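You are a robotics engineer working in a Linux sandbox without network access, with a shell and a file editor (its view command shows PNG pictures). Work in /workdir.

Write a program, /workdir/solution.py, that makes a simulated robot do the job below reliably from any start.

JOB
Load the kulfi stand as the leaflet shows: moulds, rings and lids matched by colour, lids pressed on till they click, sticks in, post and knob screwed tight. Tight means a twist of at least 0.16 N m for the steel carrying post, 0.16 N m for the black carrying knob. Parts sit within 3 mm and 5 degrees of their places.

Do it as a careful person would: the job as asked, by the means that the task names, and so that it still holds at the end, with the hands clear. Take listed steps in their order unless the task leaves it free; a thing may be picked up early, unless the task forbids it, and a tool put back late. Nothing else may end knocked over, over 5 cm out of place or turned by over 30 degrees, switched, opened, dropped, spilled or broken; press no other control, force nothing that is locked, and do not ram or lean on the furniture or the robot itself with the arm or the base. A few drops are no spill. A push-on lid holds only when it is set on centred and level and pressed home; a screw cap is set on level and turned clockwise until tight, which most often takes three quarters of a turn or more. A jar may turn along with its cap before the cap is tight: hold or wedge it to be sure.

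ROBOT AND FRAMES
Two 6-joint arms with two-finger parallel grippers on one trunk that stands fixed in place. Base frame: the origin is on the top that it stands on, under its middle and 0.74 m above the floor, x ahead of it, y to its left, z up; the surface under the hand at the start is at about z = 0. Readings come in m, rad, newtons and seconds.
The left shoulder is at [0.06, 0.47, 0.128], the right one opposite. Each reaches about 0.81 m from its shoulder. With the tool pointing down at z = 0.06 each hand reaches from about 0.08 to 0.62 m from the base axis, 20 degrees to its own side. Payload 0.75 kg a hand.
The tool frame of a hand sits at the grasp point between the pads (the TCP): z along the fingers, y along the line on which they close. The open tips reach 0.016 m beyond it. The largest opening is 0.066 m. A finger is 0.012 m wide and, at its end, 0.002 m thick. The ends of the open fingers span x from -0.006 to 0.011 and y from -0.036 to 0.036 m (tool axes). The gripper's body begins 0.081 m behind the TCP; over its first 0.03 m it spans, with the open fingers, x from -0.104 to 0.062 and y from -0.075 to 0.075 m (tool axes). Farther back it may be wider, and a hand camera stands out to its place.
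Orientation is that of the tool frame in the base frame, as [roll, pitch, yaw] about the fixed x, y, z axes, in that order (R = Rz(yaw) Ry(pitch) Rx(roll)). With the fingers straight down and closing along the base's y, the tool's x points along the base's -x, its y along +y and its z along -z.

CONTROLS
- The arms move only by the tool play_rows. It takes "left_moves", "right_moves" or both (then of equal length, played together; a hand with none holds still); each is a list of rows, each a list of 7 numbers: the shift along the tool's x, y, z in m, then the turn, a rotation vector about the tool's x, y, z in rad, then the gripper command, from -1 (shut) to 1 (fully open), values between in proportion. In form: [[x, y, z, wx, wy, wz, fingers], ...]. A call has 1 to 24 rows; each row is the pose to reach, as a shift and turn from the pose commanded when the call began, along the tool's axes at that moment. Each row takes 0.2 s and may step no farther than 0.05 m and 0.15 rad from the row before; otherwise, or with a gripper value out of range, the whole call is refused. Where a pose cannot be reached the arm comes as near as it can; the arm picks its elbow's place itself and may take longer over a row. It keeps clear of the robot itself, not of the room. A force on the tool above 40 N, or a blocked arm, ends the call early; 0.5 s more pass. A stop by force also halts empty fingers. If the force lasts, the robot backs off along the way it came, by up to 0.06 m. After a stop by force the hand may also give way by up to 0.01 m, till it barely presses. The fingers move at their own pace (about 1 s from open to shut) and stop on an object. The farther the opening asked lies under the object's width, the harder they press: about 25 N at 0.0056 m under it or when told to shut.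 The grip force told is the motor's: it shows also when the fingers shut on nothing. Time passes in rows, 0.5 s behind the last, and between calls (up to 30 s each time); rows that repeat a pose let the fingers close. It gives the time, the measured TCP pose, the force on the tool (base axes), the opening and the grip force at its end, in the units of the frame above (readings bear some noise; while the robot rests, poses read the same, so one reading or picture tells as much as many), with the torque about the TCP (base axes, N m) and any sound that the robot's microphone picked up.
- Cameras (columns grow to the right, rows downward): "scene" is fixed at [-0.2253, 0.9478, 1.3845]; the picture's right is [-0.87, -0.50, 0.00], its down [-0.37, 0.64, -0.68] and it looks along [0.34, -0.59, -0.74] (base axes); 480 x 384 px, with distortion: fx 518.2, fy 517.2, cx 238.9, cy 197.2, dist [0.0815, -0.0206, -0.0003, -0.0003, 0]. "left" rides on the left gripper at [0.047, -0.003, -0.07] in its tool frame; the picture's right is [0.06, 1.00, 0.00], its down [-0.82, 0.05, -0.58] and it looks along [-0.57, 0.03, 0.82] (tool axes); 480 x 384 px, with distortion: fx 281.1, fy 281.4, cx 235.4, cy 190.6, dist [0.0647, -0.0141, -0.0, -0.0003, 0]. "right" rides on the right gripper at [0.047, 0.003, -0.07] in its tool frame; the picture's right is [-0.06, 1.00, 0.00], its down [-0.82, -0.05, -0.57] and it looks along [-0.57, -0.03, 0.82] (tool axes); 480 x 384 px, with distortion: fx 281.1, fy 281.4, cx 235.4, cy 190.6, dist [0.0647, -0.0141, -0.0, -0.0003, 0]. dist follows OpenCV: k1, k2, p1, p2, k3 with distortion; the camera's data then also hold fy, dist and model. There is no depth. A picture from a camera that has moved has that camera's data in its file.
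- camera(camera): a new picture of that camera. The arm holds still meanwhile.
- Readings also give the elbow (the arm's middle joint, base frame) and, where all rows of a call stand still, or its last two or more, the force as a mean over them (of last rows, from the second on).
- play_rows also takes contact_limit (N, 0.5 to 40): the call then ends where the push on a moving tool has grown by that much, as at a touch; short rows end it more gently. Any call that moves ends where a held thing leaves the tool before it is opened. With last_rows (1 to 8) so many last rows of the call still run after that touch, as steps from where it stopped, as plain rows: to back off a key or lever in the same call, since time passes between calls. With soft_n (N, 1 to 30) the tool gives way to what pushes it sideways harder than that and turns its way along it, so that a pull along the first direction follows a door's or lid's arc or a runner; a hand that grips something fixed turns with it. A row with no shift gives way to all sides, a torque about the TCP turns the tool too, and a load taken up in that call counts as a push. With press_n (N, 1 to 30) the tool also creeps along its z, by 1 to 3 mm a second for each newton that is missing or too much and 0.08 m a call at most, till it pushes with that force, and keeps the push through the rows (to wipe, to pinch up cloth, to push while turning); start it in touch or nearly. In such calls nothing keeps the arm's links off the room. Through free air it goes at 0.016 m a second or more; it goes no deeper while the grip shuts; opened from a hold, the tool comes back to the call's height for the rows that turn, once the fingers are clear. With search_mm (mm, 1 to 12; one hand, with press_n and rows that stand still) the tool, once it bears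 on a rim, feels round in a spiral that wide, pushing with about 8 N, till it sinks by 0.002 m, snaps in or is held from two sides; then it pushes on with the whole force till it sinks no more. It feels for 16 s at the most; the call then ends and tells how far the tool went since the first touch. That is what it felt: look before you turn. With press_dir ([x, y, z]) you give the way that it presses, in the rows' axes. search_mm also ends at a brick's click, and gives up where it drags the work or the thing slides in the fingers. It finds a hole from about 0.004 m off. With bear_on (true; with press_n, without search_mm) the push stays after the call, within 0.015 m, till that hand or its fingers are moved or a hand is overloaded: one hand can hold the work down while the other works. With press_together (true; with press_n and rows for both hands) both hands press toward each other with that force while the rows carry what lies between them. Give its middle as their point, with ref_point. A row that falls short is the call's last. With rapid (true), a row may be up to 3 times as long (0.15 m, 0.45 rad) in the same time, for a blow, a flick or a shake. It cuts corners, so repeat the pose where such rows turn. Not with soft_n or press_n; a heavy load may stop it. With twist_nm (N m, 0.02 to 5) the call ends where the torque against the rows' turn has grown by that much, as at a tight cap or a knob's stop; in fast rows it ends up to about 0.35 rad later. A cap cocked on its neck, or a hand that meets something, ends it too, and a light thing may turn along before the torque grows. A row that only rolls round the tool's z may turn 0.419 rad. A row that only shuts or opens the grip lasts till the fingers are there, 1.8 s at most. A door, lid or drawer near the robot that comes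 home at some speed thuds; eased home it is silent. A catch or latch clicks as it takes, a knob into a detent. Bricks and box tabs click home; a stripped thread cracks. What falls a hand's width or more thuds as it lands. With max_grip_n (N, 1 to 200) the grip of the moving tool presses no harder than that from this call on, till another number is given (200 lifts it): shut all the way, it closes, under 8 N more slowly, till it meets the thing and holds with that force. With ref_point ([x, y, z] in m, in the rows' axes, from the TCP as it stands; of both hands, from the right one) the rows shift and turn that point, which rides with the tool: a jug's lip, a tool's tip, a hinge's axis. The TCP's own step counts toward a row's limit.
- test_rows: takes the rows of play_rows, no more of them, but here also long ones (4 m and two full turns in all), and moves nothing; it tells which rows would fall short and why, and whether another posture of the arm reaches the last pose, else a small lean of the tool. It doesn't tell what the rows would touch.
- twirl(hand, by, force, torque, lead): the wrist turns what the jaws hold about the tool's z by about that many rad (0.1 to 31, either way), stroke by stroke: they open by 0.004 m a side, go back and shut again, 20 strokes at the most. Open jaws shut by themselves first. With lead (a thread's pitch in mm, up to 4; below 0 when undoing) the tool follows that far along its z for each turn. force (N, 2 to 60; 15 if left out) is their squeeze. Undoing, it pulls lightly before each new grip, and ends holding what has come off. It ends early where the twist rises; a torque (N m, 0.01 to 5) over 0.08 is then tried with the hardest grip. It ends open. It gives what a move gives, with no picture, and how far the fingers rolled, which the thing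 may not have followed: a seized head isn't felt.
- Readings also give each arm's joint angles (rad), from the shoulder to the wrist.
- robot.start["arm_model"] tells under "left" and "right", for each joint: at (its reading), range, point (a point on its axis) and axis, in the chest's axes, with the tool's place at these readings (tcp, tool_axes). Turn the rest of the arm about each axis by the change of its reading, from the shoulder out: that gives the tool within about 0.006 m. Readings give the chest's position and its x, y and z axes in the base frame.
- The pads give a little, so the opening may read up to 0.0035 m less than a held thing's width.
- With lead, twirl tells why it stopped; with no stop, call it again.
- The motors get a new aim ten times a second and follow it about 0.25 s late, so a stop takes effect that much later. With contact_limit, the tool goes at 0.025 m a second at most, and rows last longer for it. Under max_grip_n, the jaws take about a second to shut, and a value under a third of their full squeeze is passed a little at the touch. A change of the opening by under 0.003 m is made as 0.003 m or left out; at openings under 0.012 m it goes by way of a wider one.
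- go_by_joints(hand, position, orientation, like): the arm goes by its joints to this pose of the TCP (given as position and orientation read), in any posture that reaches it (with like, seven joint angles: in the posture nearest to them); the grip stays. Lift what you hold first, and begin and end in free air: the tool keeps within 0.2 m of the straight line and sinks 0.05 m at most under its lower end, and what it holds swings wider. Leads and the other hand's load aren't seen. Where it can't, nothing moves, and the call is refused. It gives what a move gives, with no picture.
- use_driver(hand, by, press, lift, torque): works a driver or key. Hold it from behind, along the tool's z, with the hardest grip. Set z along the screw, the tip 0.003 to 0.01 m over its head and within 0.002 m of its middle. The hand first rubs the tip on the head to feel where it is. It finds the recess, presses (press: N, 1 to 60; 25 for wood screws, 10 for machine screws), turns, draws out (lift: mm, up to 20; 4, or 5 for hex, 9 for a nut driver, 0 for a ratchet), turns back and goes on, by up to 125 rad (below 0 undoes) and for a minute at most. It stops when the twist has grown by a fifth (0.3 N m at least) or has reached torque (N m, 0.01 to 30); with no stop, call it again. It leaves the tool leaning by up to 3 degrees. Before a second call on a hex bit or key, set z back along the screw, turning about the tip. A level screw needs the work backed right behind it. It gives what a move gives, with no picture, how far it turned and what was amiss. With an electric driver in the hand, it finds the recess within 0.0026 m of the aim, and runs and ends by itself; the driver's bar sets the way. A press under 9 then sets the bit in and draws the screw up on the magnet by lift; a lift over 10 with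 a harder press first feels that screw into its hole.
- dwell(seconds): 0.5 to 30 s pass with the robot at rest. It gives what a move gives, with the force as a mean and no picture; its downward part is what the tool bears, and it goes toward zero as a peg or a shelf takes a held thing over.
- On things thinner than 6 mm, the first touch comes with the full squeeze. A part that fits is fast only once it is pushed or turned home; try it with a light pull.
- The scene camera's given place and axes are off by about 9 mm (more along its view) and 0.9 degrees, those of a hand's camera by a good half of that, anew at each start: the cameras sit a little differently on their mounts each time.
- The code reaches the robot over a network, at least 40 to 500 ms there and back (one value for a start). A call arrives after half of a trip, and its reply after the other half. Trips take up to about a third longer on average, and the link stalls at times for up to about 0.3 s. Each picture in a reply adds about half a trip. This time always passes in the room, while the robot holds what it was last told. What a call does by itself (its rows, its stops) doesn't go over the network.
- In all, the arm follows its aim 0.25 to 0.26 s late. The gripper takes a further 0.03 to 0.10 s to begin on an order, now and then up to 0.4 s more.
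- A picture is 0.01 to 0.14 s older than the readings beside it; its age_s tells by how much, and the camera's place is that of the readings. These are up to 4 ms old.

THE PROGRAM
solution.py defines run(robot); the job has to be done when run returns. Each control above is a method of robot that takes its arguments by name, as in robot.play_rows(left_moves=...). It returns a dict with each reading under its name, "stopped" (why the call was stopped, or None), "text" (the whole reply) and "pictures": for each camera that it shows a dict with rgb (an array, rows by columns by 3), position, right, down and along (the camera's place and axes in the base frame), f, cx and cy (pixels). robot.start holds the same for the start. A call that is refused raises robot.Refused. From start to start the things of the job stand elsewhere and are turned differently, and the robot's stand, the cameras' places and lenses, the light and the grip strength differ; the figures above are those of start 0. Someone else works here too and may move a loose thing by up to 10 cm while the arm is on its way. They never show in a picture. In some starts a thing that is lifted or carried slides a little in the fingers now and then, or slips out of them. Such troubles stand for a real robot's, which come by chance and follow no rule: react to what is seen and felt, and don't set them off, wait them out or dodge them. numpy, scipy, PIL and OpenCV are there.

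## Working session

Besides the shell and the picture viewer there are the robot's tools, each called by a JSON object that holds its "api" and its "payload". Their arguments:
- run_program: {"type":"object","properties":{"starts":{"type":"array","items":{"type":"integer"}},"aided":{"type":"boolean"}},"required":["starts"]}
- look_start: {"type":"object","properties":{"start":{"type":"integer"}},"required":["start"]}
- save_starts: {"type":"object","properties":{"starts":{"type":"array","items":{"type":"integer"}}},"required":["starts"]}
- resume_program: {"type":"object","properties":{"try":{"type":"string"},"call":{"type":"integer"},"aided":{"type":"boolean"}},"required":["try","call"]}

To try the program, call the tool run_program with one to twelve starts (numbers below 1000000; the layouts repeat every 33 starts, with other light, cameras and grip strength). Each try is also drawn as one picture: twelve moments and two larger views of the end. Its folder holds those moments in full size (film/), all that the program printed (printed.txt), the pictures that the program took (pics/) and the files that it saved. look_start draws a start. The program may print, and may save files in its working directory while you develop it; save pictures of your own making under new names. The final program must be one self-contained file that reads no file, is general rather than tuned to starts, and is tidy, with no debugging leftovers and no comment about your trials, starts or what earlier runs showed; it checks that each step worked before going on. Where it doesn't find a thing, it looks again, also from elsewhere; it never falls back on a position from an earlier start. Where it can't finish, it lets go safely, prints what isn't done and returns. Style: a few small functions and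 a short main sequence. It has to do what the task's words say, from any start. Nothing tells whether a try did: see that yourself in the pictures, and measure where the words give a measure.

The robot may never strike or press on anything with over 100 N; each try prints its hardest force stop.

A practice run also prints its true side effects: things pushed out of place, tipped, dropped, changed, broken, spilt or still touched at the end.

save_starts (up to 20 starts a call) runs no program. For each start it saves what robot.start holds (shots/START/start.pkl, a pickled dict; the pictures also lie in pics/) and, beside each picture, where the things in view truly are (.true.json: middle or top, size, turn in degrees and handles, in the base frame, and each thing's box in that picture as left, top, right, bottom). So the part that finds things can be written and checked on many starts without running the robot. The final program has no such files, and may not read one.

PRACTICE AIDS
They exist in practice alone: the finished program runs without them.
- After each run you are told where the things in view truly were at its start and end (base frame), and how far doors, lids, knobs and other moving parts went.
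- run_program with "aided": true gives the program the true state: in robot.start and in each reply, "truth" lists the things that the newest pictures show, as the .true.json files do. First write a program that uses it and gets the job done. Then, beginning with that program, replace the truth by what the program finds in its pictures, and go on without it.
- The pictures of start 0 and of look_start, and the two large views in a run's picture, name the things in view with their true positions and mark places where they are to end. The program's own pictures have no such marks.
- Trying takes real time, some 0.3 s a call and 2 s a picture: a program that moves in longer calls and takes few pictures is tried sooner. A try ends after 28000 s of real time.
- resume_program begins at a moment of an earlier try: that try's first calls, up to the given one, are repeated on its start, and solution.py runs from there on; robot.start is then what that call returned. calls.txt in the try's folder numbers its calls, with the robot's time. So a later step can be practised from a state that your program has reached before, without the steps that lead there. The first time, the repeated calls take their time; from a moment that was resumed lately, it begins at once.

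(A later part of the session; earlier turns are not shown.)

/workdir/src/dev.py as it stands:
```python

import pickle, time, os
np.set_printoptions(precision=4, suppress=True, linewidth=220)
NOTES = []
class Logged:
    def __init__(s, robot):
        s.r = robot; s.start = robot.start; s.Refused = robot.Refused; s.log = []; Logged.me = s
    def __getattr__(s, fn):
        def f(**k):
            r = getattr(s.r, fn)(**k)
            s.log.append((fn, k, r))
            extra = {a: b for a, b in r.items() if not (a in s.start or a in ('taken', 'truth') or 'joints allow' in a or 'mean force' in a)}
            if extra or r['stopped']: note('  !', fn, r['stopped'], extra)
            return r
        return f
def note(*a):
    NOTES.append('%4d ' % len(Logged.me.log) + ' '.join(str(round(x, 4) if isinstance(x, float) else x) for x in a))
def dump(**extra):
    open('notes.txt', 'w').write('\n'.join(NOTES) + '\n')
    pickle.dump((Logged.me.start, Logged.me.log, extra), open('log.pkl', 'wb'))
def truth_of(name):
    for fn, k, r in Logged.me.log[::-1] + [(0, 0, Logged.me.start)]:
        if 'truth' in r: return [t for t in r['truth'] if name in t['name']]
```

View /workdir/v/a.png

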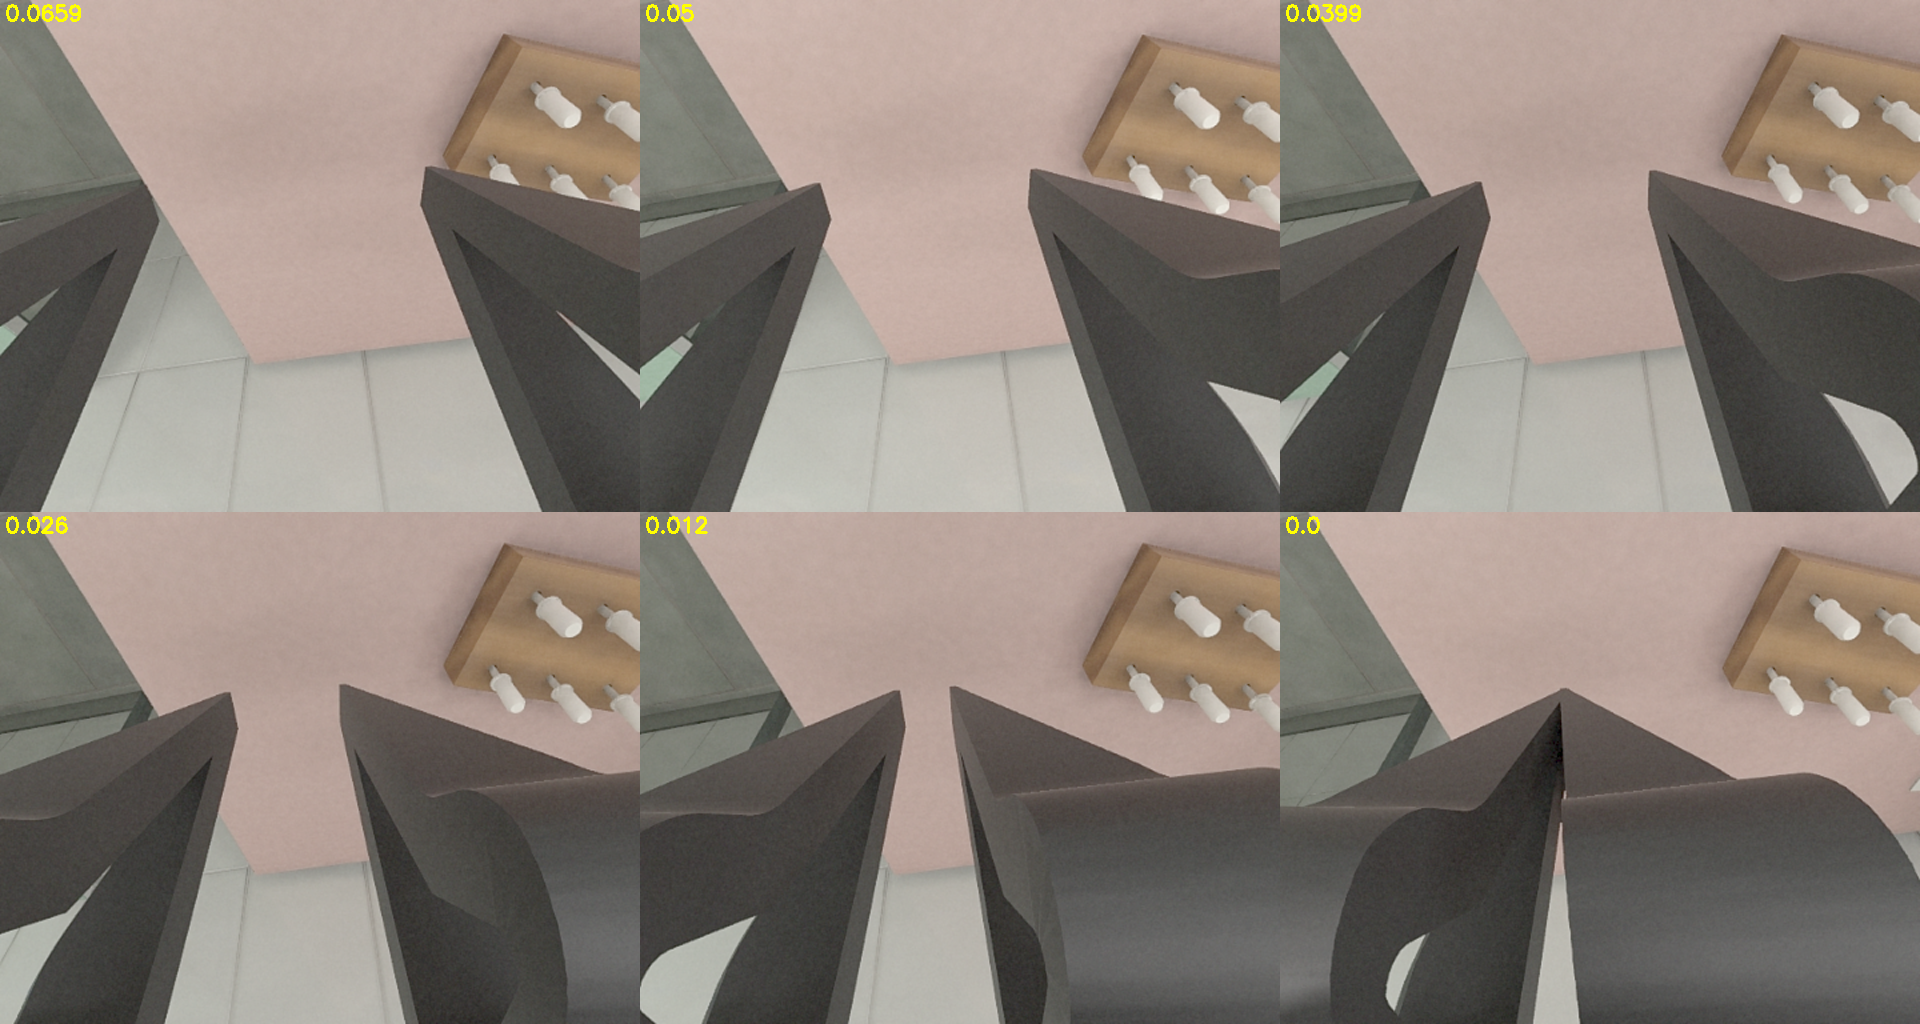

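```bash
cd /workdir && ls && cat build.sh && wc -l src/*.py && cat src/a_head.py src/b_arm.py
```

```text
build.sh
col.py
e2.py
errfit.py
errmod.py
ex
fr.py
fr2.py
geo.py
lib.py
mont.py
pics
replay.py
runs
shots
shp.py
solution.py
src
standfit.py
start0
tab.py
v
#!/bin/bash
# usage: build.sh main.py
cd /workdir; cat src/[a-w]_*.py src/dev.py $1 > solution.py; cat src/[a-w]_*.py src/dev.py > lib.py; python3 -c "import solution"
   73 src/a_head.py
  170 src/b_arm.py
  158 src/c_vis.py
  153 src/d_stand.py
   23 src/dev.py
  577 total
"""Load the kulfi stand: moulds, lids, sticks, post and knob.

Both arms first calibrate their joints and hand cameras on the stand's six rings. Every part is then found by
fitting its outline in the hand pictures, measured again in the fingers, put in its place and checked there.
"""
import itertools

import cv2
import numpy as np
from scipy.optimize import least_squares
from scipy.spatial.transform import Rotation

UP = np.array([0.0, 0.0, 1.0])
COLOURS = ("red", "yellow", "green", "blue", "orange", "purple")  # anticlockwise round the stand


class Trouble(Exception):
    """A step did not work."""


# ---------------------------------------------------------------- poses (4 x 4 matrices)

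def pose(position=(0, 0, 0), turn=(0, 0, 0)):
    T = np.eye(4)
    T[:3, :3] = cv2.Rodrigues(np.asarray(turn, float))[0]
    T[:3, 3] = position
    return T


def twist(x):
    return pose(x[:3], x[3:6])


def untwist(T):
    return np.r_[T[:3, 3], Rotation.from_matrix(T[:3, :3]).as_rotvec()]


def inv(T):
    return np.linalg.inv(T)


def apply(T, points):
    return np.asarray(points) @ T[:3, :3].T + T[:3, 3]


def shifted(T, by):
    return pose(by) @ T


def norm(v):
    return np.linalg.norm(v, axis=-1)


def unit(v):
    return v / np.maximum(norm(v), 1e-12)[..., None]


def heading(angle):
    return np.stack([np.cos(angle), np.sin(angle), np.zeros_like(angle)], axis=-1)


def wrap(angle):
    return (angle + np.pi) % (2 * np.pi) - np.pi


def tool_pose(position, yaw, lean=0.0, roll=0.0):
    """Fingers down, the camera looking toward yaw, the fingers leaning that way by lean."""
    return pose(position, (0, 0, yaw)) @ pose(turn=(0, -lean, 0)) @ pose(turn=(roll, 0, 0)) @ np.diag([-1.0, 1, -1, 1])


def lean_of(T):
    return float(np.arccos(np.clip(T[2, 2], -1, 1)))


# ---------------------------------------------------------------- the arms

JOINTS = [0, 1, 3, 4, 5, 6]
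FRICTION = np.array([4.5, 9.0, 7.5, 2.5, 3.0, 6.0]) * 1e-3  # rad by which each joint trails its aim
SAG = np.array([0.0, 10.0, 8.0, 0.0, 0.0, 0.0]) * 1e-3  # rad by which it hangs below it
WIDEST = 0.066
REACH = 0.597  # shoulder to wrist, with the elbow still a little bent


class Arm:
    """One arm. Poses are true ones: the readings corrected by the calibration."""

    def __init__(self, robot, name):
        self.robot, self.name, self.reading = robot, name, robot.start
        model = robot.start["arm_model"][name]
        chest = np.array(robot.start["chest position"])
        self.rest = np.array(model["at"])[JOINTS]
        self.limits = np.array(model["range"])[JOINTS]
        self.points = np.array(model["point"])[JOINTS] + chest
        self.axes = unit(np.array(model["axis"])[JOINTS])
        self.rest_tool = pose(model["tcp"] + chest, Rotation.from_matrix(np.transpose(model["tool_axes"])).as_rotvec())
        self.shoulder = self.points[1]
        self.hand_length = norm(self.rest_tool[:3, 3] - self.points[4])
        self.side = np.sign(self.shoulder[1])
        self.mount = inv(self.read_tool()) @ camera_pose(robot.start["pictures"][name])
        self.errors = np.zeros(12)  # six joint offsets, then the camera's shift and turn on its mount
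        self.aim = self.joints() - SAG
        self.opening = WIDEST
        self.balance = None

    def forward(self, q):
        """The tool's pose and the Jacobian."""
        T, points, axes = np.eye(4), [], []
        for point, axis, angle in zip(self.points, self.axes, q - self.rest):
            points.append(apply(T, point))
            axes.append(T[:3, :3] @ axis)
            step = pose(turn=axis * angle)
            step[:3, 3] = point - step[:3, :3] @ point
            T = T @ step
        T = T @ self.rest_tool
        return T, np.vstack([np.cross(axes, T[:3, 3] - np.array(points)).T, np.transpose(axes)])

    def stretch(self, T):
        return norm(T[:3, 3] - self.hand_length * T[:3, 2] - self.shoulder)

    def bearing(self, position):
        return np.arctan2(position[1] - self.shoulder[1], position[0] - self.shoulder[0])

    def solve(self, T, near=None):
        """The joint readings at which the tool is truly at T, or None."""
        if self.stretch(T) > REACH + 0.006:
            return None
        q = np.array([self.axes[0, 2] * self.bearing(T[:3, 3]), 0.1, 1.4, 0, 1.4, 0] if near is None else near)
        for _ in range(50):
            now, J = self.forward(q + self.errors[:6])
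            miss = np.r_[T[:3, 3] - now[:3, 3], untwist(T @ inv(now))[3:]]
            if np.abs(miss).max() < 2e-5:
                inside = (q > self.limits[:, 0] + 0.03).all() and (q < self.limits[:, 1] - 0.03).all()
                return q if inside else None
            step = np.linalg.solve(J.T @ J + 1e-6 * np.eye(6), J.T @ miss)
            q = q + step / max(1.0, np.abs(step).max() / 0.4)
        return None

    def value(self, key):
        return np.array(self.reading[f"{self.name}_{key}"])

    def joints(self):
        return self.value("joint angles")[JOINTS]

    def read_tool(self):
        return pose(self.value("position"), Rotation.from_euler("xyz", self.value("orientation")).as_rotvec())

    def tool(self):
        q = self.joints()
        return self.forward(q + self.errors[:6])[0] @ inv(self.forward(q)[0]) @ self.read_tool()

    def call(self, control, **options):
        """Runs a control that moves, and keeps the aim within the play that the joints' friction leaves."""
        self.reading = getattr(self.robot, control)(**options)
        free = self.joints() - SAG
        self.aim = np.clip(self.aim, free - 1.3 * FRICTION, free + 1.3 * FRICTION)
        return self.reading

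    def play(self, aims, **options):
        """Sends joint aims as rows; tells why the arm was stopped, if it was."""
        for first in range(0, len(aims), 24):
            back = inv(self.forward(self.aim)[0])
            batch = aims[first:first + 24]
            grip = 2 * self.opening / WIDEST - 1
            rows = [[*untwist(back @ self.forward(q)[0]).tolist(), grip] for q in batch]
            self.aim = batch[-1]
            stopped = self.call("play_rows", **{self.name + "_moves": rows}, **options)["stopped"]
            if stopped:
                return stopped
        return None

    def between(self, A, B, share):
        """A pose on the way from A to B, swinging about the shoulder where they are far apart."""
        a, b = self.bearing(A[:3, 3]), self.bearing(B[:3, 3])
        axis = pose(self.shoulder)
        A, B = (pose(turn=(0, 0, -angle)) @ inv(axis) @ T for angle, T in ((a, A), (b, B)))
        rolls = [np.arctan2(-T[0, 1], T[1, 1]) for T in (A, B)]
        A, B = (T @ pose(turn=(0, 0, roll)) for T, roll in zip((A, B), rolls))
        T = A @ twist(share * untwist(inv(A) @ B)) @ pose(turn=(0, 0, -rolls[0] - share * (rolls[1] - rolls[0])))
        return axis @ pose(turn=(0, 0, a + share * (b - a))) @ T

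    def route(self, targets, step):
        """Joint readings along the targets, a row apart, starting and ending gently; None if out of reach."""
        A, q, path = self.tool(), self.joints(), []
        for B in targets:
            fine = [self.between(A, B, share) for share in np.linspace(0, 1, 9)]
            moves = np.array([untwist(inv(a) @ b) for a, b in zip(fine, fine[1:])])
            rows = 8 * max(norm(moves[:, :3]).max() / step, norm(moves[:, 3:]).max() / 0.11)
            weights = np.ones(1) if rows < 0.4 else np.r_[0.5, np.ones(int(rows)), 0.5]
            for share in np.cumsum(weights) / weights.sum():
                q = self.solve(self.between(A, B, share), q)
                if q is None:
                    return None
                path.append(q)
            A = B
        return path

    def move(self, *targets, step=0.036, **options):
        """Goes through the targets, each joint's aim leading it by its friction."""
        path = self.route(targets, step)
        if path is None:
            raise Trouble(f"the {self.name} arm cannot reach")
        aims, last = [], self.joints()
        lead = self.aim - last
        for q in path:
            going = np.abs(q - last) > 0.0015
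            lead = np.where(going, np.sign(q - last) * FRICTION - SAG, lead)
            aims.append(q + lead)
            last = np.where(going, q, last)
        return self.play(aims, **options)

    def settle(self, T, point=(0, 0, 0), within=0.001, tries=5):
        """Corrects until that point of the tool lies where T puts it; gives what is left."""
        for attempt in range(tries + 1):
            miss = apply(T, point) - apply(self.tool(), point)
            if norm(miss * [1, 1, 0.5]) < within or attempt == tries:
                return miss
            self.nudge(T, point)

    def nudge(self, T, point=(0, 0, 0)):
        """One small step toward T that moves as few joints as it can."""
        now, q = self.tool(), self.joints()
        J = self.forward(q + self.errors[:6])[1]
        J[:3] += np.cross(J[3:].T, apply(now, point) - now[:3, 3]).T
        weight = np.array([1, 1, 0.6, 0.04, 0.04, 0.02])
        miss = np.r_[apply(T, point) - apply(now, point), untwist(T @ inv(now))[3:]] * weight
        J, best = J * weight[:, None], (np.inf, None)
        for used in itertools.product((False, True), repeat=6):
            part = J * used
            change = np.linalg.solve(part.T @ part + 2e-4 * np.eye(6), part.T @ miss)
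            cost = norm(miss - J @ change) ** 2 + 0.002 ** 2 * (part ** 2).sum()
            if any(used) and cost < best[0]:
                best = cost, change
        change = best[1]
        return self.play([np.where(change != 0, q + change + np.sign(change) * FRICTION - SAG, self.aim)])

    def set_fingers(self, opening, **options):
        self.opening = float(np.clip(opening, 0, WIDEST))
        self.play([self.aim], **options)
        return float(self.value("width"))

    def look(self):
        return View(self.robot.camera(camera=self.name)["pictures"][self.name], self)
```

```bash
cd /workdir && cat src/c_vis.py src/d_stand.py src/dev.py
```

```text
# ---------------------------------------------------------------- pictures and outlines

TABLE_COLOUR = np.array([160.0, 126.0, 114.0])
PAINTS = {  # hue from, to; saturation from, to; brightness from, to; after white balance on the table
    "red": (-14, 10, 0.52, 1, 35, 999),
    "orange": (12, 30, 0.70, 1, 75, 999),
    "yellow": (33, 58, 0.60, 1, 50, 999),
    "green": (80, 155, 0.36, 1, 25, 999),
    "blue": (198, 238, 0.40, 1, 30, 999),
    "purple": (255, 305, 0.32, 1, 28, 999),
    "kulfi": (29, 52, 0.30, 0.60, 70, 999),
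    "white": (-50, 310, 0, 0.20, 115, 999),
    "black": (-50, 310, 0, 0.45, 0, 62),
    "table": (-2, 22, 0.20, 0.40, 85, 215),
}


def camera_pose(picture):
    axes = np.transpose([picture["right"], picture["down"], picture["along"]])
    return pose(picture["position"], Rotation.from_matrix(axes).as_rotvec())


def sample(image, pixels, outside=0):
    pixels = np.asarray(pixels, np.float32)
    return cv2.remap(image, pixels[..., 0], pixels[..., 1], cv2.INTER_LINEAR, borderValue=outside)


class View:
    """A hand camera's picture, with the camera's true pose."""

    def __init__(self, picture, arm):
        self.arm, self.lens, self.q = arm, picture, arm.joints()
        self.given = inv(arm.forward(self.q)[0]) @ camera_pose(picture)
        self.width = float(arm.value("width"))
        self.update()
        self.rgb = cv2.GaussianBlur(picture["rgb"].astype(np.float32), (0, 0), 0.7)
        self.rgb *= self.white_balance()
        self.hsv = cv2.cvtColor(self.rgb, cv2.COLOR_RGB2HSV)
        self.hsv[..., 0] = (self.hsv[..., 0] + 50) % 360 - 50
        self.masks = {}
        self.clear = self.beside_fingers()

    def update(self):
        """Takes the poses of tool and camera from the arm's calibration as it stands now."""
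        T, self.jacobian = self.arm.forward(self.q + self.arm.errors[:6])
        self.tool = T @ self.given @ inv(self.arm.mount)
        self.camera = T @ self.given @ twist(self.arm.errors[6:])

    def white_balance(self):
        """Channel gains that give the table its usual colour; kept from earlier where little table shows."""
        pixels = self.rgb[::4, ::4].reshape(-1, 3) + 1
        tint, usual = np.log(pixels[:, ::2] / pixels[:, 1:2]), np.log(TABLE_COLOUR[::2] / TABLE_COLOUR[1])
        centre = usual if self.arm.balance is None else usual - np.log(self.arm.balance[::2] / self.arm.balance[1])
        for spread in (0.14, 0.1, 0.07, 0.05) if self.arm.balance is None else (0.05,):
            table = (norm(tint - centre) < spread) & (pixels[:, 1] > 60)
            centre = np.median(tint[table], axis=0) if table.any() else centre
        if table.mean() > 0.15:
            self.arm.balance = (TABLE_COLOUR / np.median(pixels[table], axis=0)).astype(np.float32)
        return 1.0 if self.arm.balance is None else self.arm.balance

    def beside_fingers(self):
        """1 where the picture is not taken up by the fingers."""
        clear = np.ones(self.rgb.shape[:2], np.float32)
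        return clear

    def mask(self, *paints):
        for paint in paints:
            if paint not in self.masks:
                low, high = np.reshape(PAINTS[paint], (3, 2)).T
                self.masks[paint] = ((self.hsv >= low) & (self.hsv <= high)).all(axis=2).astype(np.float32)
        return np.maximum.reduce([self.masks[paint] for paint in paints]) * self.clear

    def project(self, points):
        local = (np.asarray(points) - self.camera[:3, 3]) @ self.camera[:3, :3]
        flat = local[..., :2] / np.maximum(local[..., 2:], 1e-3)
        r2, lens = np.minimum((flat ** 2).sum(-1, keepdims=True), 2.0), self.lens
        flat = flat * (1 + lens["dist"][0] * r2 + lens["dist"][1] * r2 ** 2)
        return flat * [lens["f"], lens["fy"]] + [lens["cx"], lens["cy"]]

    def edges(self, mask, pixels, normals, span):
        """Where the mask's colour ends along each normal, to a fraction of a pixel; and which were found."""
        steps = np.arange(-span - 3, span + 3.1, 0.5)
        line = pixels[:, None] + normals[:, None] * steps[:, None]
        rgb, inside, clear = sample(self.rgb, line), sample(mask, line), sample(self.clear, line)
        slope = np.pad(norm(rgb[:, 2:] - rgb[:, :-2]), ((0, 0), (1, 1)))
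        score = slope[:, 6:-6] * np.maximum(inside[:, 1:-11], inside[:, 3:-9])
        score *= (1 - np.minimum(inside[:, 12:], inside[:, 9:-3])) * np.exp(-0.5 * (steps[6:-6] / span) ** 2)
        score *= (clear[:, 12:] > 0.99) & (clear[:, :-12] > 0.99)
        best = score.argmax(axis=1) + 6
        a, b, c = (slope[np.arange(len(best)), best + i] for i in (-1, 0, 1))
        found = (score.max(axis=1) > 3) & (b >= a) & (b >= c)
        offset = steps[best] + 0.25 * (a - c) / np.minimum(a - 2 * b + c, -1e-6)
        return pixels + normals * np.where(found, offset, 0)[:, None], found


class Cone:
    """A round piece of a thing: radii r0 and r1 at heights z0 and z1 of the thing's frame; or such a hole."""

    def __init__(self, paints, z0, r0, z1, r1, hole=False, at=(0, 0, 0)):
        self.paints, self.z0, self.r0, self.z1, self.r1, self.hole, self.at = paints, z0, r0, z1, r1, hole, np.array(at)

    def outline(self, eye):
        """Points of the outline as seen from eye, the direction it runs in, and the way out of the material."""
        eye, slope = eye - self.at, (self.r1 - self.r0) / (self.z1 - self.z0)
        out = heading(np.linspace(0, 2 * np.pi, 48, endpoint=False))
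        level = self.r0 + slope * (eye[2] - self.z0)
        low = ((out @ eye > level) != self.hole) == (eye[2] > (self.z0 + self.z1) / 2)
        points = out * np.where(low, self.r0, self.r1)[:, None] + np.outer(np.where(low, self.z0, self.z1), UP)
        along = np.cross(UP, out)
        if not self.hole and norm(eye[:2]) > abs(level):
            share = np.linspace(0, 1, int((self.z1 - self.z0) / 0.003) + 2)[1:-1, None]
            for sign in (-1, 1):
                way = heading(np.arctan2(eye[1], eye[0]) + sign * np.arccos(level / norm(eye[:2])))
                a, b = way * self.r0 + UP * self.z0, way * self.r1 + UP * self.z1
                points, out = np.vstack([points, a + share * (b - a)]), np.vstack([out, 0 * share + way])
                along = np.vstack([along, 0 * share + unit(b - a)])
        return points + self.at, along, (slope * UP - out if self.hole else out - slope * UP)


def trace(view, shape, T, span):
    """Pairs the shape's outline with edges in the picture: model points, edge pixels, normals, share found."""
    eye, pieces, shown = apply(inv(T), view.camera[:3, 3]), [], 0
    for cone in shape:
        points, along, out = cone.outline(eye)
        pixels = view.project(apply(T, points))
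        normals = unit(view.project(apply(T, points + 1e-5 * along)) - pixels)[:, ::-1] * [1, -1]
        normals *= np.sign(((view.project(apply(T, points + 1e-5 * out)) - pixels) * normals).sum(1))[:, None]
        edge, found = view.edges(view.mask(*cone.paints), pixels, normals, span)
        shown += int((sample(view.clear, pixels[None]) > 0.99).sum())
        pieces.append((points[found], edge[found], normals[found]))
    return (*(np.concatenate(x) for x in zip(*pieces)), shown)


class Fit:
    """A shape's pose fitted to its outline in some views. play: how far each of the six freedoms may give."""

    def __init__(self, views, shape, T, play, spans=(8, 5, 3, 2)):
        play, x = np.maximum(play, 1e-7), np.zeros(6)
        for span in spans:
            traces = [trace(view, shape, T @ twist(x), span) for view in views]

            def misses(x):
                S = T @ twist(x)
                return np.concatenate([((view.project(apply(S, points)) - edge) * normals).sum(1)
                                       for view, (points, edge, normals, _) in zip(views, traces)])

            for scale in (span / 2, span / 4, span / 5):
                miss = misses(x)
                J = np.transpose([(misses(x + d) - miss) / 1e-6 for d in 1e-6 * np.eye(6)])
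                weight = 1 / (1 + (miss / scale) ** 2)
                self.information = J.T @ (J * weight[:, None])
                x = x - np.linalg.solve(self.information + np.diag(play ** -2.0), J.T @ (miss * weight) + x / play ** 2)
        self.pose = T @ twist(x)
        self.position = self.pose[:3, 3]
        self.count = int((np.abs(misses(x)) < 0.8).sum())
        self.share = self.count / max(1, sum(t[3] for t in traces))


# ---------------------------------------------------------------- the stand and the calibration

RING_SPREAD, RING_TOP = 0.068, 0.047
RING_PLACES = dict(zip(COLOURS, RING_SPREAD * heading(np.arange(6) * np.pi / 3)))
RINGS = [Cone((colour,), RING_TOP - 0.0074, r0, RING_TOP, r1, hole, at) for colour, at in RING_PLACES.items()
         for r0, r1, hole in ((0.0248, 0.0248, False), (0.0177, 0.0183, True))]
ERROR_SIZES = np.r_[0.025, 0.01, 0.01, 0.06, 0.04, 0.07, [0.007] * 3, [0.01] * 3]
CELL = 0.003


def floor_grid(centre, half, height):
    """A level square of points, CELL apart, indexed by x and then y."""
    steps = np.arange(-half, half + 1e-9, CELL)
    return np.stack(np.meshgrid(steps + centre[0], steps + centre[1], [height], indexing="ij"), axis=-1)[:, :, 0]


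def band(inner, outer):
    """A kernel that averages over the ring between two radii."""
    steps = np.arange(-int(outer / CELL), int(outer / CELL) + 1) * CELL
    radius = np.hypot(*np.meshgrid(steps, steps))
    kernel = ((radius >= inner) & (radius <= outer)).astype(np.float32)
    return kernel / kernel.sum()


def spot_stand(view, near, half):
    """The stand's rough pose in one view, from the pattern of its coloured rings; or None."""
    grid = floor_grid(near, half + 0.1, RING_TOP - 0.003)
    pixels, rings = view.project(grid), []
    for colour in COLOURS:
        flat = sample(view.mask(colour), pixels)
        rings.append(cv2.filter2D(flat, -1, band(0.017, 0.026)) - 0.3 * cv2.filter2D(flat, -1, band(0, 0.012)))
    slack = [cv2.dilate(ring, np.ones((5, 5))) + 0.2 * ring for ring in rings]
    best = (0, None, None)
    for yaw in np.radians(np.arange(0, 360, 5)):
        cells = np.round(RING_SPREAD * heading(yaw + np.arange(6) * np.pi / 3)[:, :2] / CELL).astype(int)
        total = sum(np.roll(ring, -cell, axis=(0, 1)) for ring, cell in zip(slack, cells))[33:-33, 33:-33]
        if total.max() > best[0]:
            middle = np.add(np.unravel_index(total.argmax(), total.shape), 33)
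            best = total.max(), pose(grid[tuple(middle)] * [1, 1, 0], (0, 0, yaw)), middle + cells
    if best[0] < 2:
        return None
    model, seen = [], []
    for ring, (i, j), place in zip(rings, best[2], RING_PLACES.values()):
        patch = ring[i - 4:i + 5, j - 4:j + 5]
        if patch.max() > 0.4:
            model.append(place + grid[0, 0, 2] * UP)
            seen.append(pixels[i - 4:i + 5, j - 4:j + 5][np.unravel_index(patch.argmax(), patch.shape)])
    if len(seen) < 3:
        return None
    play = np.r_[0.03, 0.03, 0.015, 0.06, 0.06, 0.2] / 2
    x = least_squares(lambda x: np.r_[(view.project(apply(best[1] @ twist(x), model)) - seen).ravel(), x / play],
                      np.zeros(6), loss="soft_l1", f_scale=2, x_scale=play).x
    return best[1] @ twist(x)


def sight_stand(view, near, half):
    """The empty stand fitted in one view with all six freedoms, or None."""
    rough = spot_stand(view, near, half)
    if rough is not None:
        fit = Fit([view], RINGS, rough, np.r_[[0.03] * 3, [0.15] * 3], spans=(6, 5, 4, 3, 2))
        if fit.count > 170 and fit.share > 0.5:
            return fit
    return None


def motion_of(T, point):
    """Turns a small shift of a point and turn about it, in base axes, into a twist of the frame T."""
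    R, lever = T[:3, :3].T, np.cross(np.eye(3), T[:3, 3] - point).T
    return np.block([[R, R @ lever], [np.zeros((3, 3)), R]])


def adjust(arms, sightings):
    """Fits the arms' errors and the stand's place to the sightings; gives the stand's pose and each misfit."""
    noise = np.diag(np.r_[[0.0004] * 3, [0.001] * 3] ** 2)
    prior = np.r_[np.tile(ERROR_SIZES, len(arms)), 1, 1, 1] ** -2.0
    first = sightings[0][1].pose
    stand = pose(first[:3, 3] * [1, 1, 0], (0, 0, np.arctan2(first[1, 0], first[0, 0])))
    for round_ in range(12):
        H, misfits = np.diag(prior), []
        gradient = prior * np.r_[np.concatenate([arm.errors for arm in arms]), 0, 0, 0]
        for view, fit, seen in sightings:
            view.update()
            J, first_column = np.zeros((6, len(prior))), 12 * arms.index(view.arm)
            J[:, first_column:first_column + 6] = motion_of(stand, view.tool[:3, 3]) @ view.jacobian
            J[:, first_column + 6:first_column + 12] = motion_of(seen, np.zeros(3))
            J[[0, 1, 5], [-3, -2, -1]] = -1
            weight = inv(0.25 * inv(fit.information) + noise)
            miss = untwist(inv(stand) @ view.camera @ seen)
            misfits.append(np.sqrt(miss @ weight @ miss))
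            weight /= 1 + (misfits[-1] / 5) ** 2 * (round_ > 2)
            H, gradient = H + J.T @ weight @ J, gradient + J.T @ weight @ miss
        step = -np.linalg.solve(H, gradient)
        for arm, change in zip(arms, step[:-3].reshape(-1, 12)):
            arm.errors = arm.errors + change
        stand = stand @ pose((step[-3], step[-2], 0), (0, 0, step[-1]))
    return stand, np.array(misfits)


def eye_on(arm, point, distance, yaw, lean, roll=0.0, ray=(-0.24, 0, 0.97)):
    """The tool pose whose camera sees the point along that ray (tool axes), yaw counted from the shoulder."""
    T = tool_pose((0, 0, 0), arm.bearing(point) + yaw, lean, roll)
    return shifted(T, point - apply(T, arm.mount[:3, 3] + distance * np.array(ray)))


def park(arm):
    place = arm.shoulder * [1, 1, 0] + [0.3, 0.04 * arm.side, 0.27]
    arm.move(tool_pose(place, arm.bearing(place), 0.15))


def find_stand(arm):
    """Looks over the middle of the table until the stand shows."""
    for x, y in ((0.33, 0), (0.25, 0.08), (0.41, 0.08), (0.41, -0.08), (0.25, -0.08), (0.17, 0)):
        arm.move(eye_on(arm, np.array([x, y, 0.0]), 0.42, 0, 0.3))
        view = arm.look()
        fit = sight_stand(view, (x, y), 0.2)
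        if fit:
            return view, fit, inv(view.camera) @ fit.pose
    raise Trouble("the stand is nowhere to be seen")


def calibration_poses(arm, centre):
    """Views of the stand from wrist postures that differ as much as the reach allows."""
    for yaw, lean, roll in ((0, 0.75, 0), (0.6, 0.5, 0.3), (1.4, 0.3, 0.1), (0.7, 0.2, -0.35), (0, -0.25, 0),
                            (-0.7, 0.2, 0.35), (-1.4, 0.3, -0.1), (-0.6, 0.5, -0.3), (0, 0.3, 0)):
        for extra, distance in itertools.product(np.arange(0, 0.7, 0.07), (0.25, 0.29, 0.33, 0.38)):
            T = eye_on(arm, centre + RING_TOP * UP, distance, yaw, lean, roll)
            T = pose(centre) @ pose(turn=-extra * heading(arm.bearing(centre) + np.pi / 2)) @ pose(-centre) @ T
            if T[2, 3] > 0.185 and arm.stretch(T) < REACH - 0.005 and arm.route([T], 0.036):
                yield T
                break


def calibrate(arms):
    """Calibrates both arms on the stand and gives the stand's pose."""
    sightings = []
    for arm in arms:
        arm.move(shifted(arm.tool(), max(0.0, 0.22 - arm.tool()[2, 3]) * UP))
    park(arms[1])
    for arm in arms:
        sightings.append(find_stand(arm))
        stand, misfit = adjust(arms, sightings)
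        for T in calibration_poses(arm, stand[:3, 3]):
            arm.move(T)
            view = arm.look()
            fit = sight_stand(view, stand[:2, 3], 0.07)
            if fit:
                sightings.append((view, fit, inv(view.camera) @ fit.pose))
                stand, misfit = adjust(arms, sightings)
            note("calib", arm.name, fit and (fit.count, round(fit.share, 2)), stand[:2, 3], misfit.round(1))
        park(arm)
    return stand


import pickle, time, os
np.set_printoptions(precision=4, suppress=True, linewidth=220)
NOTES = []
class Logged:
    def __init__(s, robot):
        s.r = robot; s.start = robot.start; s.Refused = robot.Refused; s.log = []; Logged.me = s
    def __getattr__(s, fn):
        def f(**k):
            r = getattr(s.r, fn)(**k)
            s.log.append((fn, k, r))
            extra = {a: b for a, b in r.items() if not (a in s.start or a in ('taken', 'truth') or 'joints allow' in a or 'mean force' in a)}
            if extra or r['stopped']: note('  !', fn, r['stopped'], extra)
            return r
        return f
def note(*a):
    NOTES.append('%4d ' % len(Logged.me.log) + ' '.join(str(round(x, 4) if isinstance(x, float) else x) for x in a))
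def dump(**extra):
    open('notes.txt', 'w').write('\n'.join(NOTES) + '\n')
    pickle.dump((Logged.me.start, Logged.me.log, extra), open('log.pkl', 'wb'))
def truth_of(name):
    for fn, k, r in Logged.me.log[::-1] + [(0, 0, Logged.me.start)]:
        if 'truth' in r: return [t for t in r['truth'] if name in t['name']]
```

```bash
cd /workdir && cat replay.py shp.py mont.py ex/m1.py && ls runs ex v | head -120
```

```text
from lib import *
import glob
def load(run):
    d=glob.glob(f'/workdir/runs/{run}*')[0] if '/' not in run else run
    s,log,extra=pickle.load(open(d+'/log.pkl','rb'))
    class Rb: start=s
    Logged(type('X',(),dict(start=s,Refused=Exception)))
    arms=[Arm(Rb,n) for n in ('left','right')]
    if 'errors' in extra:
        for a,e in zip(arms,extra['errors']): a.errors=e
    views={};last=s
    for i,(fn,k,r) in enumerate(log):
        if 'clock' in r: last=r
        if fn=='camera' and k['camera']!='scene':
            a=arms[k['camera']=='right'];a.reading=last
            views[i+1]=View(r['pictures'][a.name],a)
    return s,log,extra,arms,views
from replay import *
from mont import mont
def shapefit(views,fn,par,T,free=(1,1,1,0,0,0),sig=0.002):
    par=np.array(par,float);p0=par.copy();play=np.array([.01,.01,.01,.05,.05,.05])*free+1e-7
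    for span in (6,4,3,2,2):
        Ts=[Fit([v],fn(*par),T,np.array([.003,.003,.001,1e-7,1e-7,1e-7]),spans=(span,)).pose for v in views]
        H=np.zeros((len(par)+6,)*2);g=np.zeros(len(par)+6)
        obs=[trace(v,fn(*par),Tv,span) for v,Tv in zip(views,Ts)]
        def f(x):
            S=T@twist(x[:6]);out=[]
            for k,(v,o) in enumerate(zip(views,obs)):
                eye=apply(inv(S),v.camera[:3,3]);e0=apply(inv(Ts[k]),v.camera[:3,3])
                P0=np.vstack([c.outline(e0)[0] for c in fn(*par)]);P1=[]
                for c0,c1 in zip(fn(*par),fn(*(par+x[6:6+len(par)]))):
                    p=c0.outline(e0)[0];sh=(p[:,2]-c0.z0)/(c0.z1-c0.z0)
                    P1.append(unit(p*[1,1,0])*(c1.r0+sh*(c1.r1-c1.r0))[:,None]+np.outer(c1.z0+sh*(c1.z1-c1.z0),UP))
                P1=np.vstack(P1);idx=norm(o[0][:,None]-P0[None]).argmin(1)
                d=x[6+len(par)+3*k:][:3]
                out.append(((v.project(apply(S,P1[idx])+d)-o[1])*o[2]).sum(1));out.append(d/0.0004*3)
            return np.concatenate(out+[x[:6]/play,(par+x[6:6+len(par)]-p0)/sig])
        r=least_squares(f,np.zeros(6+len(par)+3*len(views)),loss='soft_l1',f_scale=.4,x_scale=1e-3)
        T=T@twist(r.x[:6]);par=par+r.x[6:6+len(par)]
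    print('par',(par*1e3).round(2),'pose',untwist(T),'med',np.median(np.abs(r.fun)).round(2),len(r.fun))
    return par,T
def overlay(v,shape,T,box=None,k=3):
    im=cv2.resize(v.lens['rgb'],None,fx=k,fy=k,interpolation=cv2.INTER_CUBIC);eye=apply(inv(T),v.camera[:3,3])
    P=np.vstack([v.project(apply(T,c.outline(eye)[0])) for c in shape])
    for p in P: cv2.circle(im,tuple(((p+.5)*k).astype(int).tolist()),1,(0,255,255),-1)
    for p in trace(v,shape,T,2)[1]: cv2.circle(im,tuple(((p+.5)*k).astype(int).tolist()),1,(255,0,255),-1)
    h=box or 80;c=np.clip(P.mean(0).astype(int),h,[480-h,384-h])
    return im[(c[1]-h)*k:(c[1]+h)*k,(c[0]-h)*k:(c[0]+h)*k]
if __name__=='__main__':
    s,log,extra,arms,V=load('006');ims=[]
    f=lambda r,r0:[Cone(('red',),0,r0,.014,r)]
    p,T=shapefit([V[i] for i in (152,155,162)],f,[.0245,.0245],pose((.351,-.321,0)));ims+=[overlay(V[i],f(*p),T) for i in (155,162)]
    f=lambda r,r1,r2,r0,ri,d:[Cone(('yellow',),.07,r1,.095,r),Cone(('yellow',),.035,r2,.07,r1),Cone(('yellow',),.0,r0,.035,r2),Cone(('yellow',),.095-d,ri,.095,ri,True)]
    p,T=shapefit([V[i] for i in (96,101,108)],f,[.0205,.0195,.017,.013,.019,.008],pose((.3303,.2848,0)));ims+=[overlay(V[i],f(*p),T) for i in (96,108)]
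    f=lambda r,rt,zt,rc,zc,rs:[Cone(('white',),zc+.002,r,zt,r),Cone(('white',),zt,r,.089,rt),Cone(('white',),zc,rc,zc+.003,rc),Cone(('white',),.03,rs,zc,rs)]
    p,T=shapefit([V[i] for i in (132,139,144)],f,[.0062,.004,.086,.0075,.053,.0025],pose((.447,-.351,.007)),(1,1,1,1,1,0));ims+=[overlay(V[i],f(*p),T) for i in (139,144)]
    f=lambda r,r0:[Cone(('black',),0,r0,.024,r)]
    p,T=shapefit([V[i] for i in (81,84,88)],f,[.0165,.0165],pose((.3858,.3806,0)));ims+=[overlay(V[i],f(*p),T) for i in (84,88)]
    mont(ims,'v/a.png',4)
    for i,px in ((56,(295,35)),(63,(280,25)),(70,(275,37)),(77,(275,100)),(116,(230,55)),(139,(231,85)),(144,(232,60)),(144,(232,12)),(101,(215,70))): print(i,V[i].hsv[px[1],px[0]])
import sys
from PIL import Image
def mont(files,out,cols=2,scale=1):
    ims=[Image.open(f).convert('RGB') if isinstance(f,str) else Image.fromarray(f) for f in files]
    w,h=ims[0].size; w=int(w*scale);h=int(h*scale)
    rows=(len(ims)+cols-1)//cols
    M=Image.new('RGB',(w*cols,h*rows))
    for i,im in enumerate(ims): M.paste(im.resize((w,h),Image.LANCZOS),((i%cols)*w,(i//cols)*h))
    M.save(out)
if __name__=='__main__':
    mont(sys.argv[4:],sys.argv[1],int(sys.argv[2]),float(sys.argv[3]))
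def run(robot):
    robot = Logged(robot)
    L, R = arms = [Arm(robot, n) for n in ('left', 'right')]
    try:
        stand = calibrate(arms)
        for a in arms: note(a.name, np.degrees(a.errors[:6]), a.errors[6:9]*1e3, np.degrees(a.errors[9:]))
        note(untwist(stand), truth_of('stand'))
        def shots(arm, p, tag, lst):
            for d, yaw, lean in lst:
                T = eye_on(arm, np.array(p), d, yaw, lean)
                if T[2,3] < p[2]+0.02 or not arm.route([T],0.036): note('skip',tag,d,yaw,lean); continue
                arm.move(T); m=[]
                for i in range(5):
                    m.append((T[:3,3]-arm.tool()[:3,3])*1e3)
                    if norm(m[-1])<0.7: break
                    arm.nudge(T)
                arm.look(); note(tag, *[x.round(1) for x in m])
            arm.move(shifted(arm.tool(), (0.2-arm.tool()[2,3])*UP))
        shots(L, (0.49,0.34,0.12), 'post', [(0.25,0,0),(0.16,0,0),(0.16,0,0.4),(0.19,0,0.7),(0.16,1.2,0.3)])
        shots(L, (0.39,0.35,0.02), 'knob', [(0.25,0,0),(0.17,0.3,0),(0.24,0.3,0.45)])
        shots(L, (0.333,0.28,0.09), 'mould', [(0.25,0,0.3),(0.14,0,0.2),(0.19,0,0.6)])
        shots(L, (0.343,-0.012,0.06), 'hub', [(0.14,0,0.1),(0.2,0,0.6)])
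        park(L)
        shots(R, (0.446,-0.353,0.09), 'stick', [(0.2,0,0),(0.13,0,0.1),(0.16,0,0.6)])
        shots(R, (0.349,-0.324,0.014), 'lid', [(0.25,0,0),(0.13,0,0.0),(0.17,0,0.45)])
        for a in arms:
            park(a)
            for w in (0.066,0.05,0.04,0.026,0.012,0.0,0.066):
                a.set_fingers(w); a.look(); note('w', a.name, a.value('width'))
        robot.camera(camera='scene')
    finally:
        dump(errors=[a.errors for a in arms])
ex:
kin.py
lib0.py
lib1.py
m1.py
vis0.py

runs:
003_start0
004_start0
004_start4
004_start7
005_start0
006_start0

v:
a.png
b.png
standfit.pkl
```

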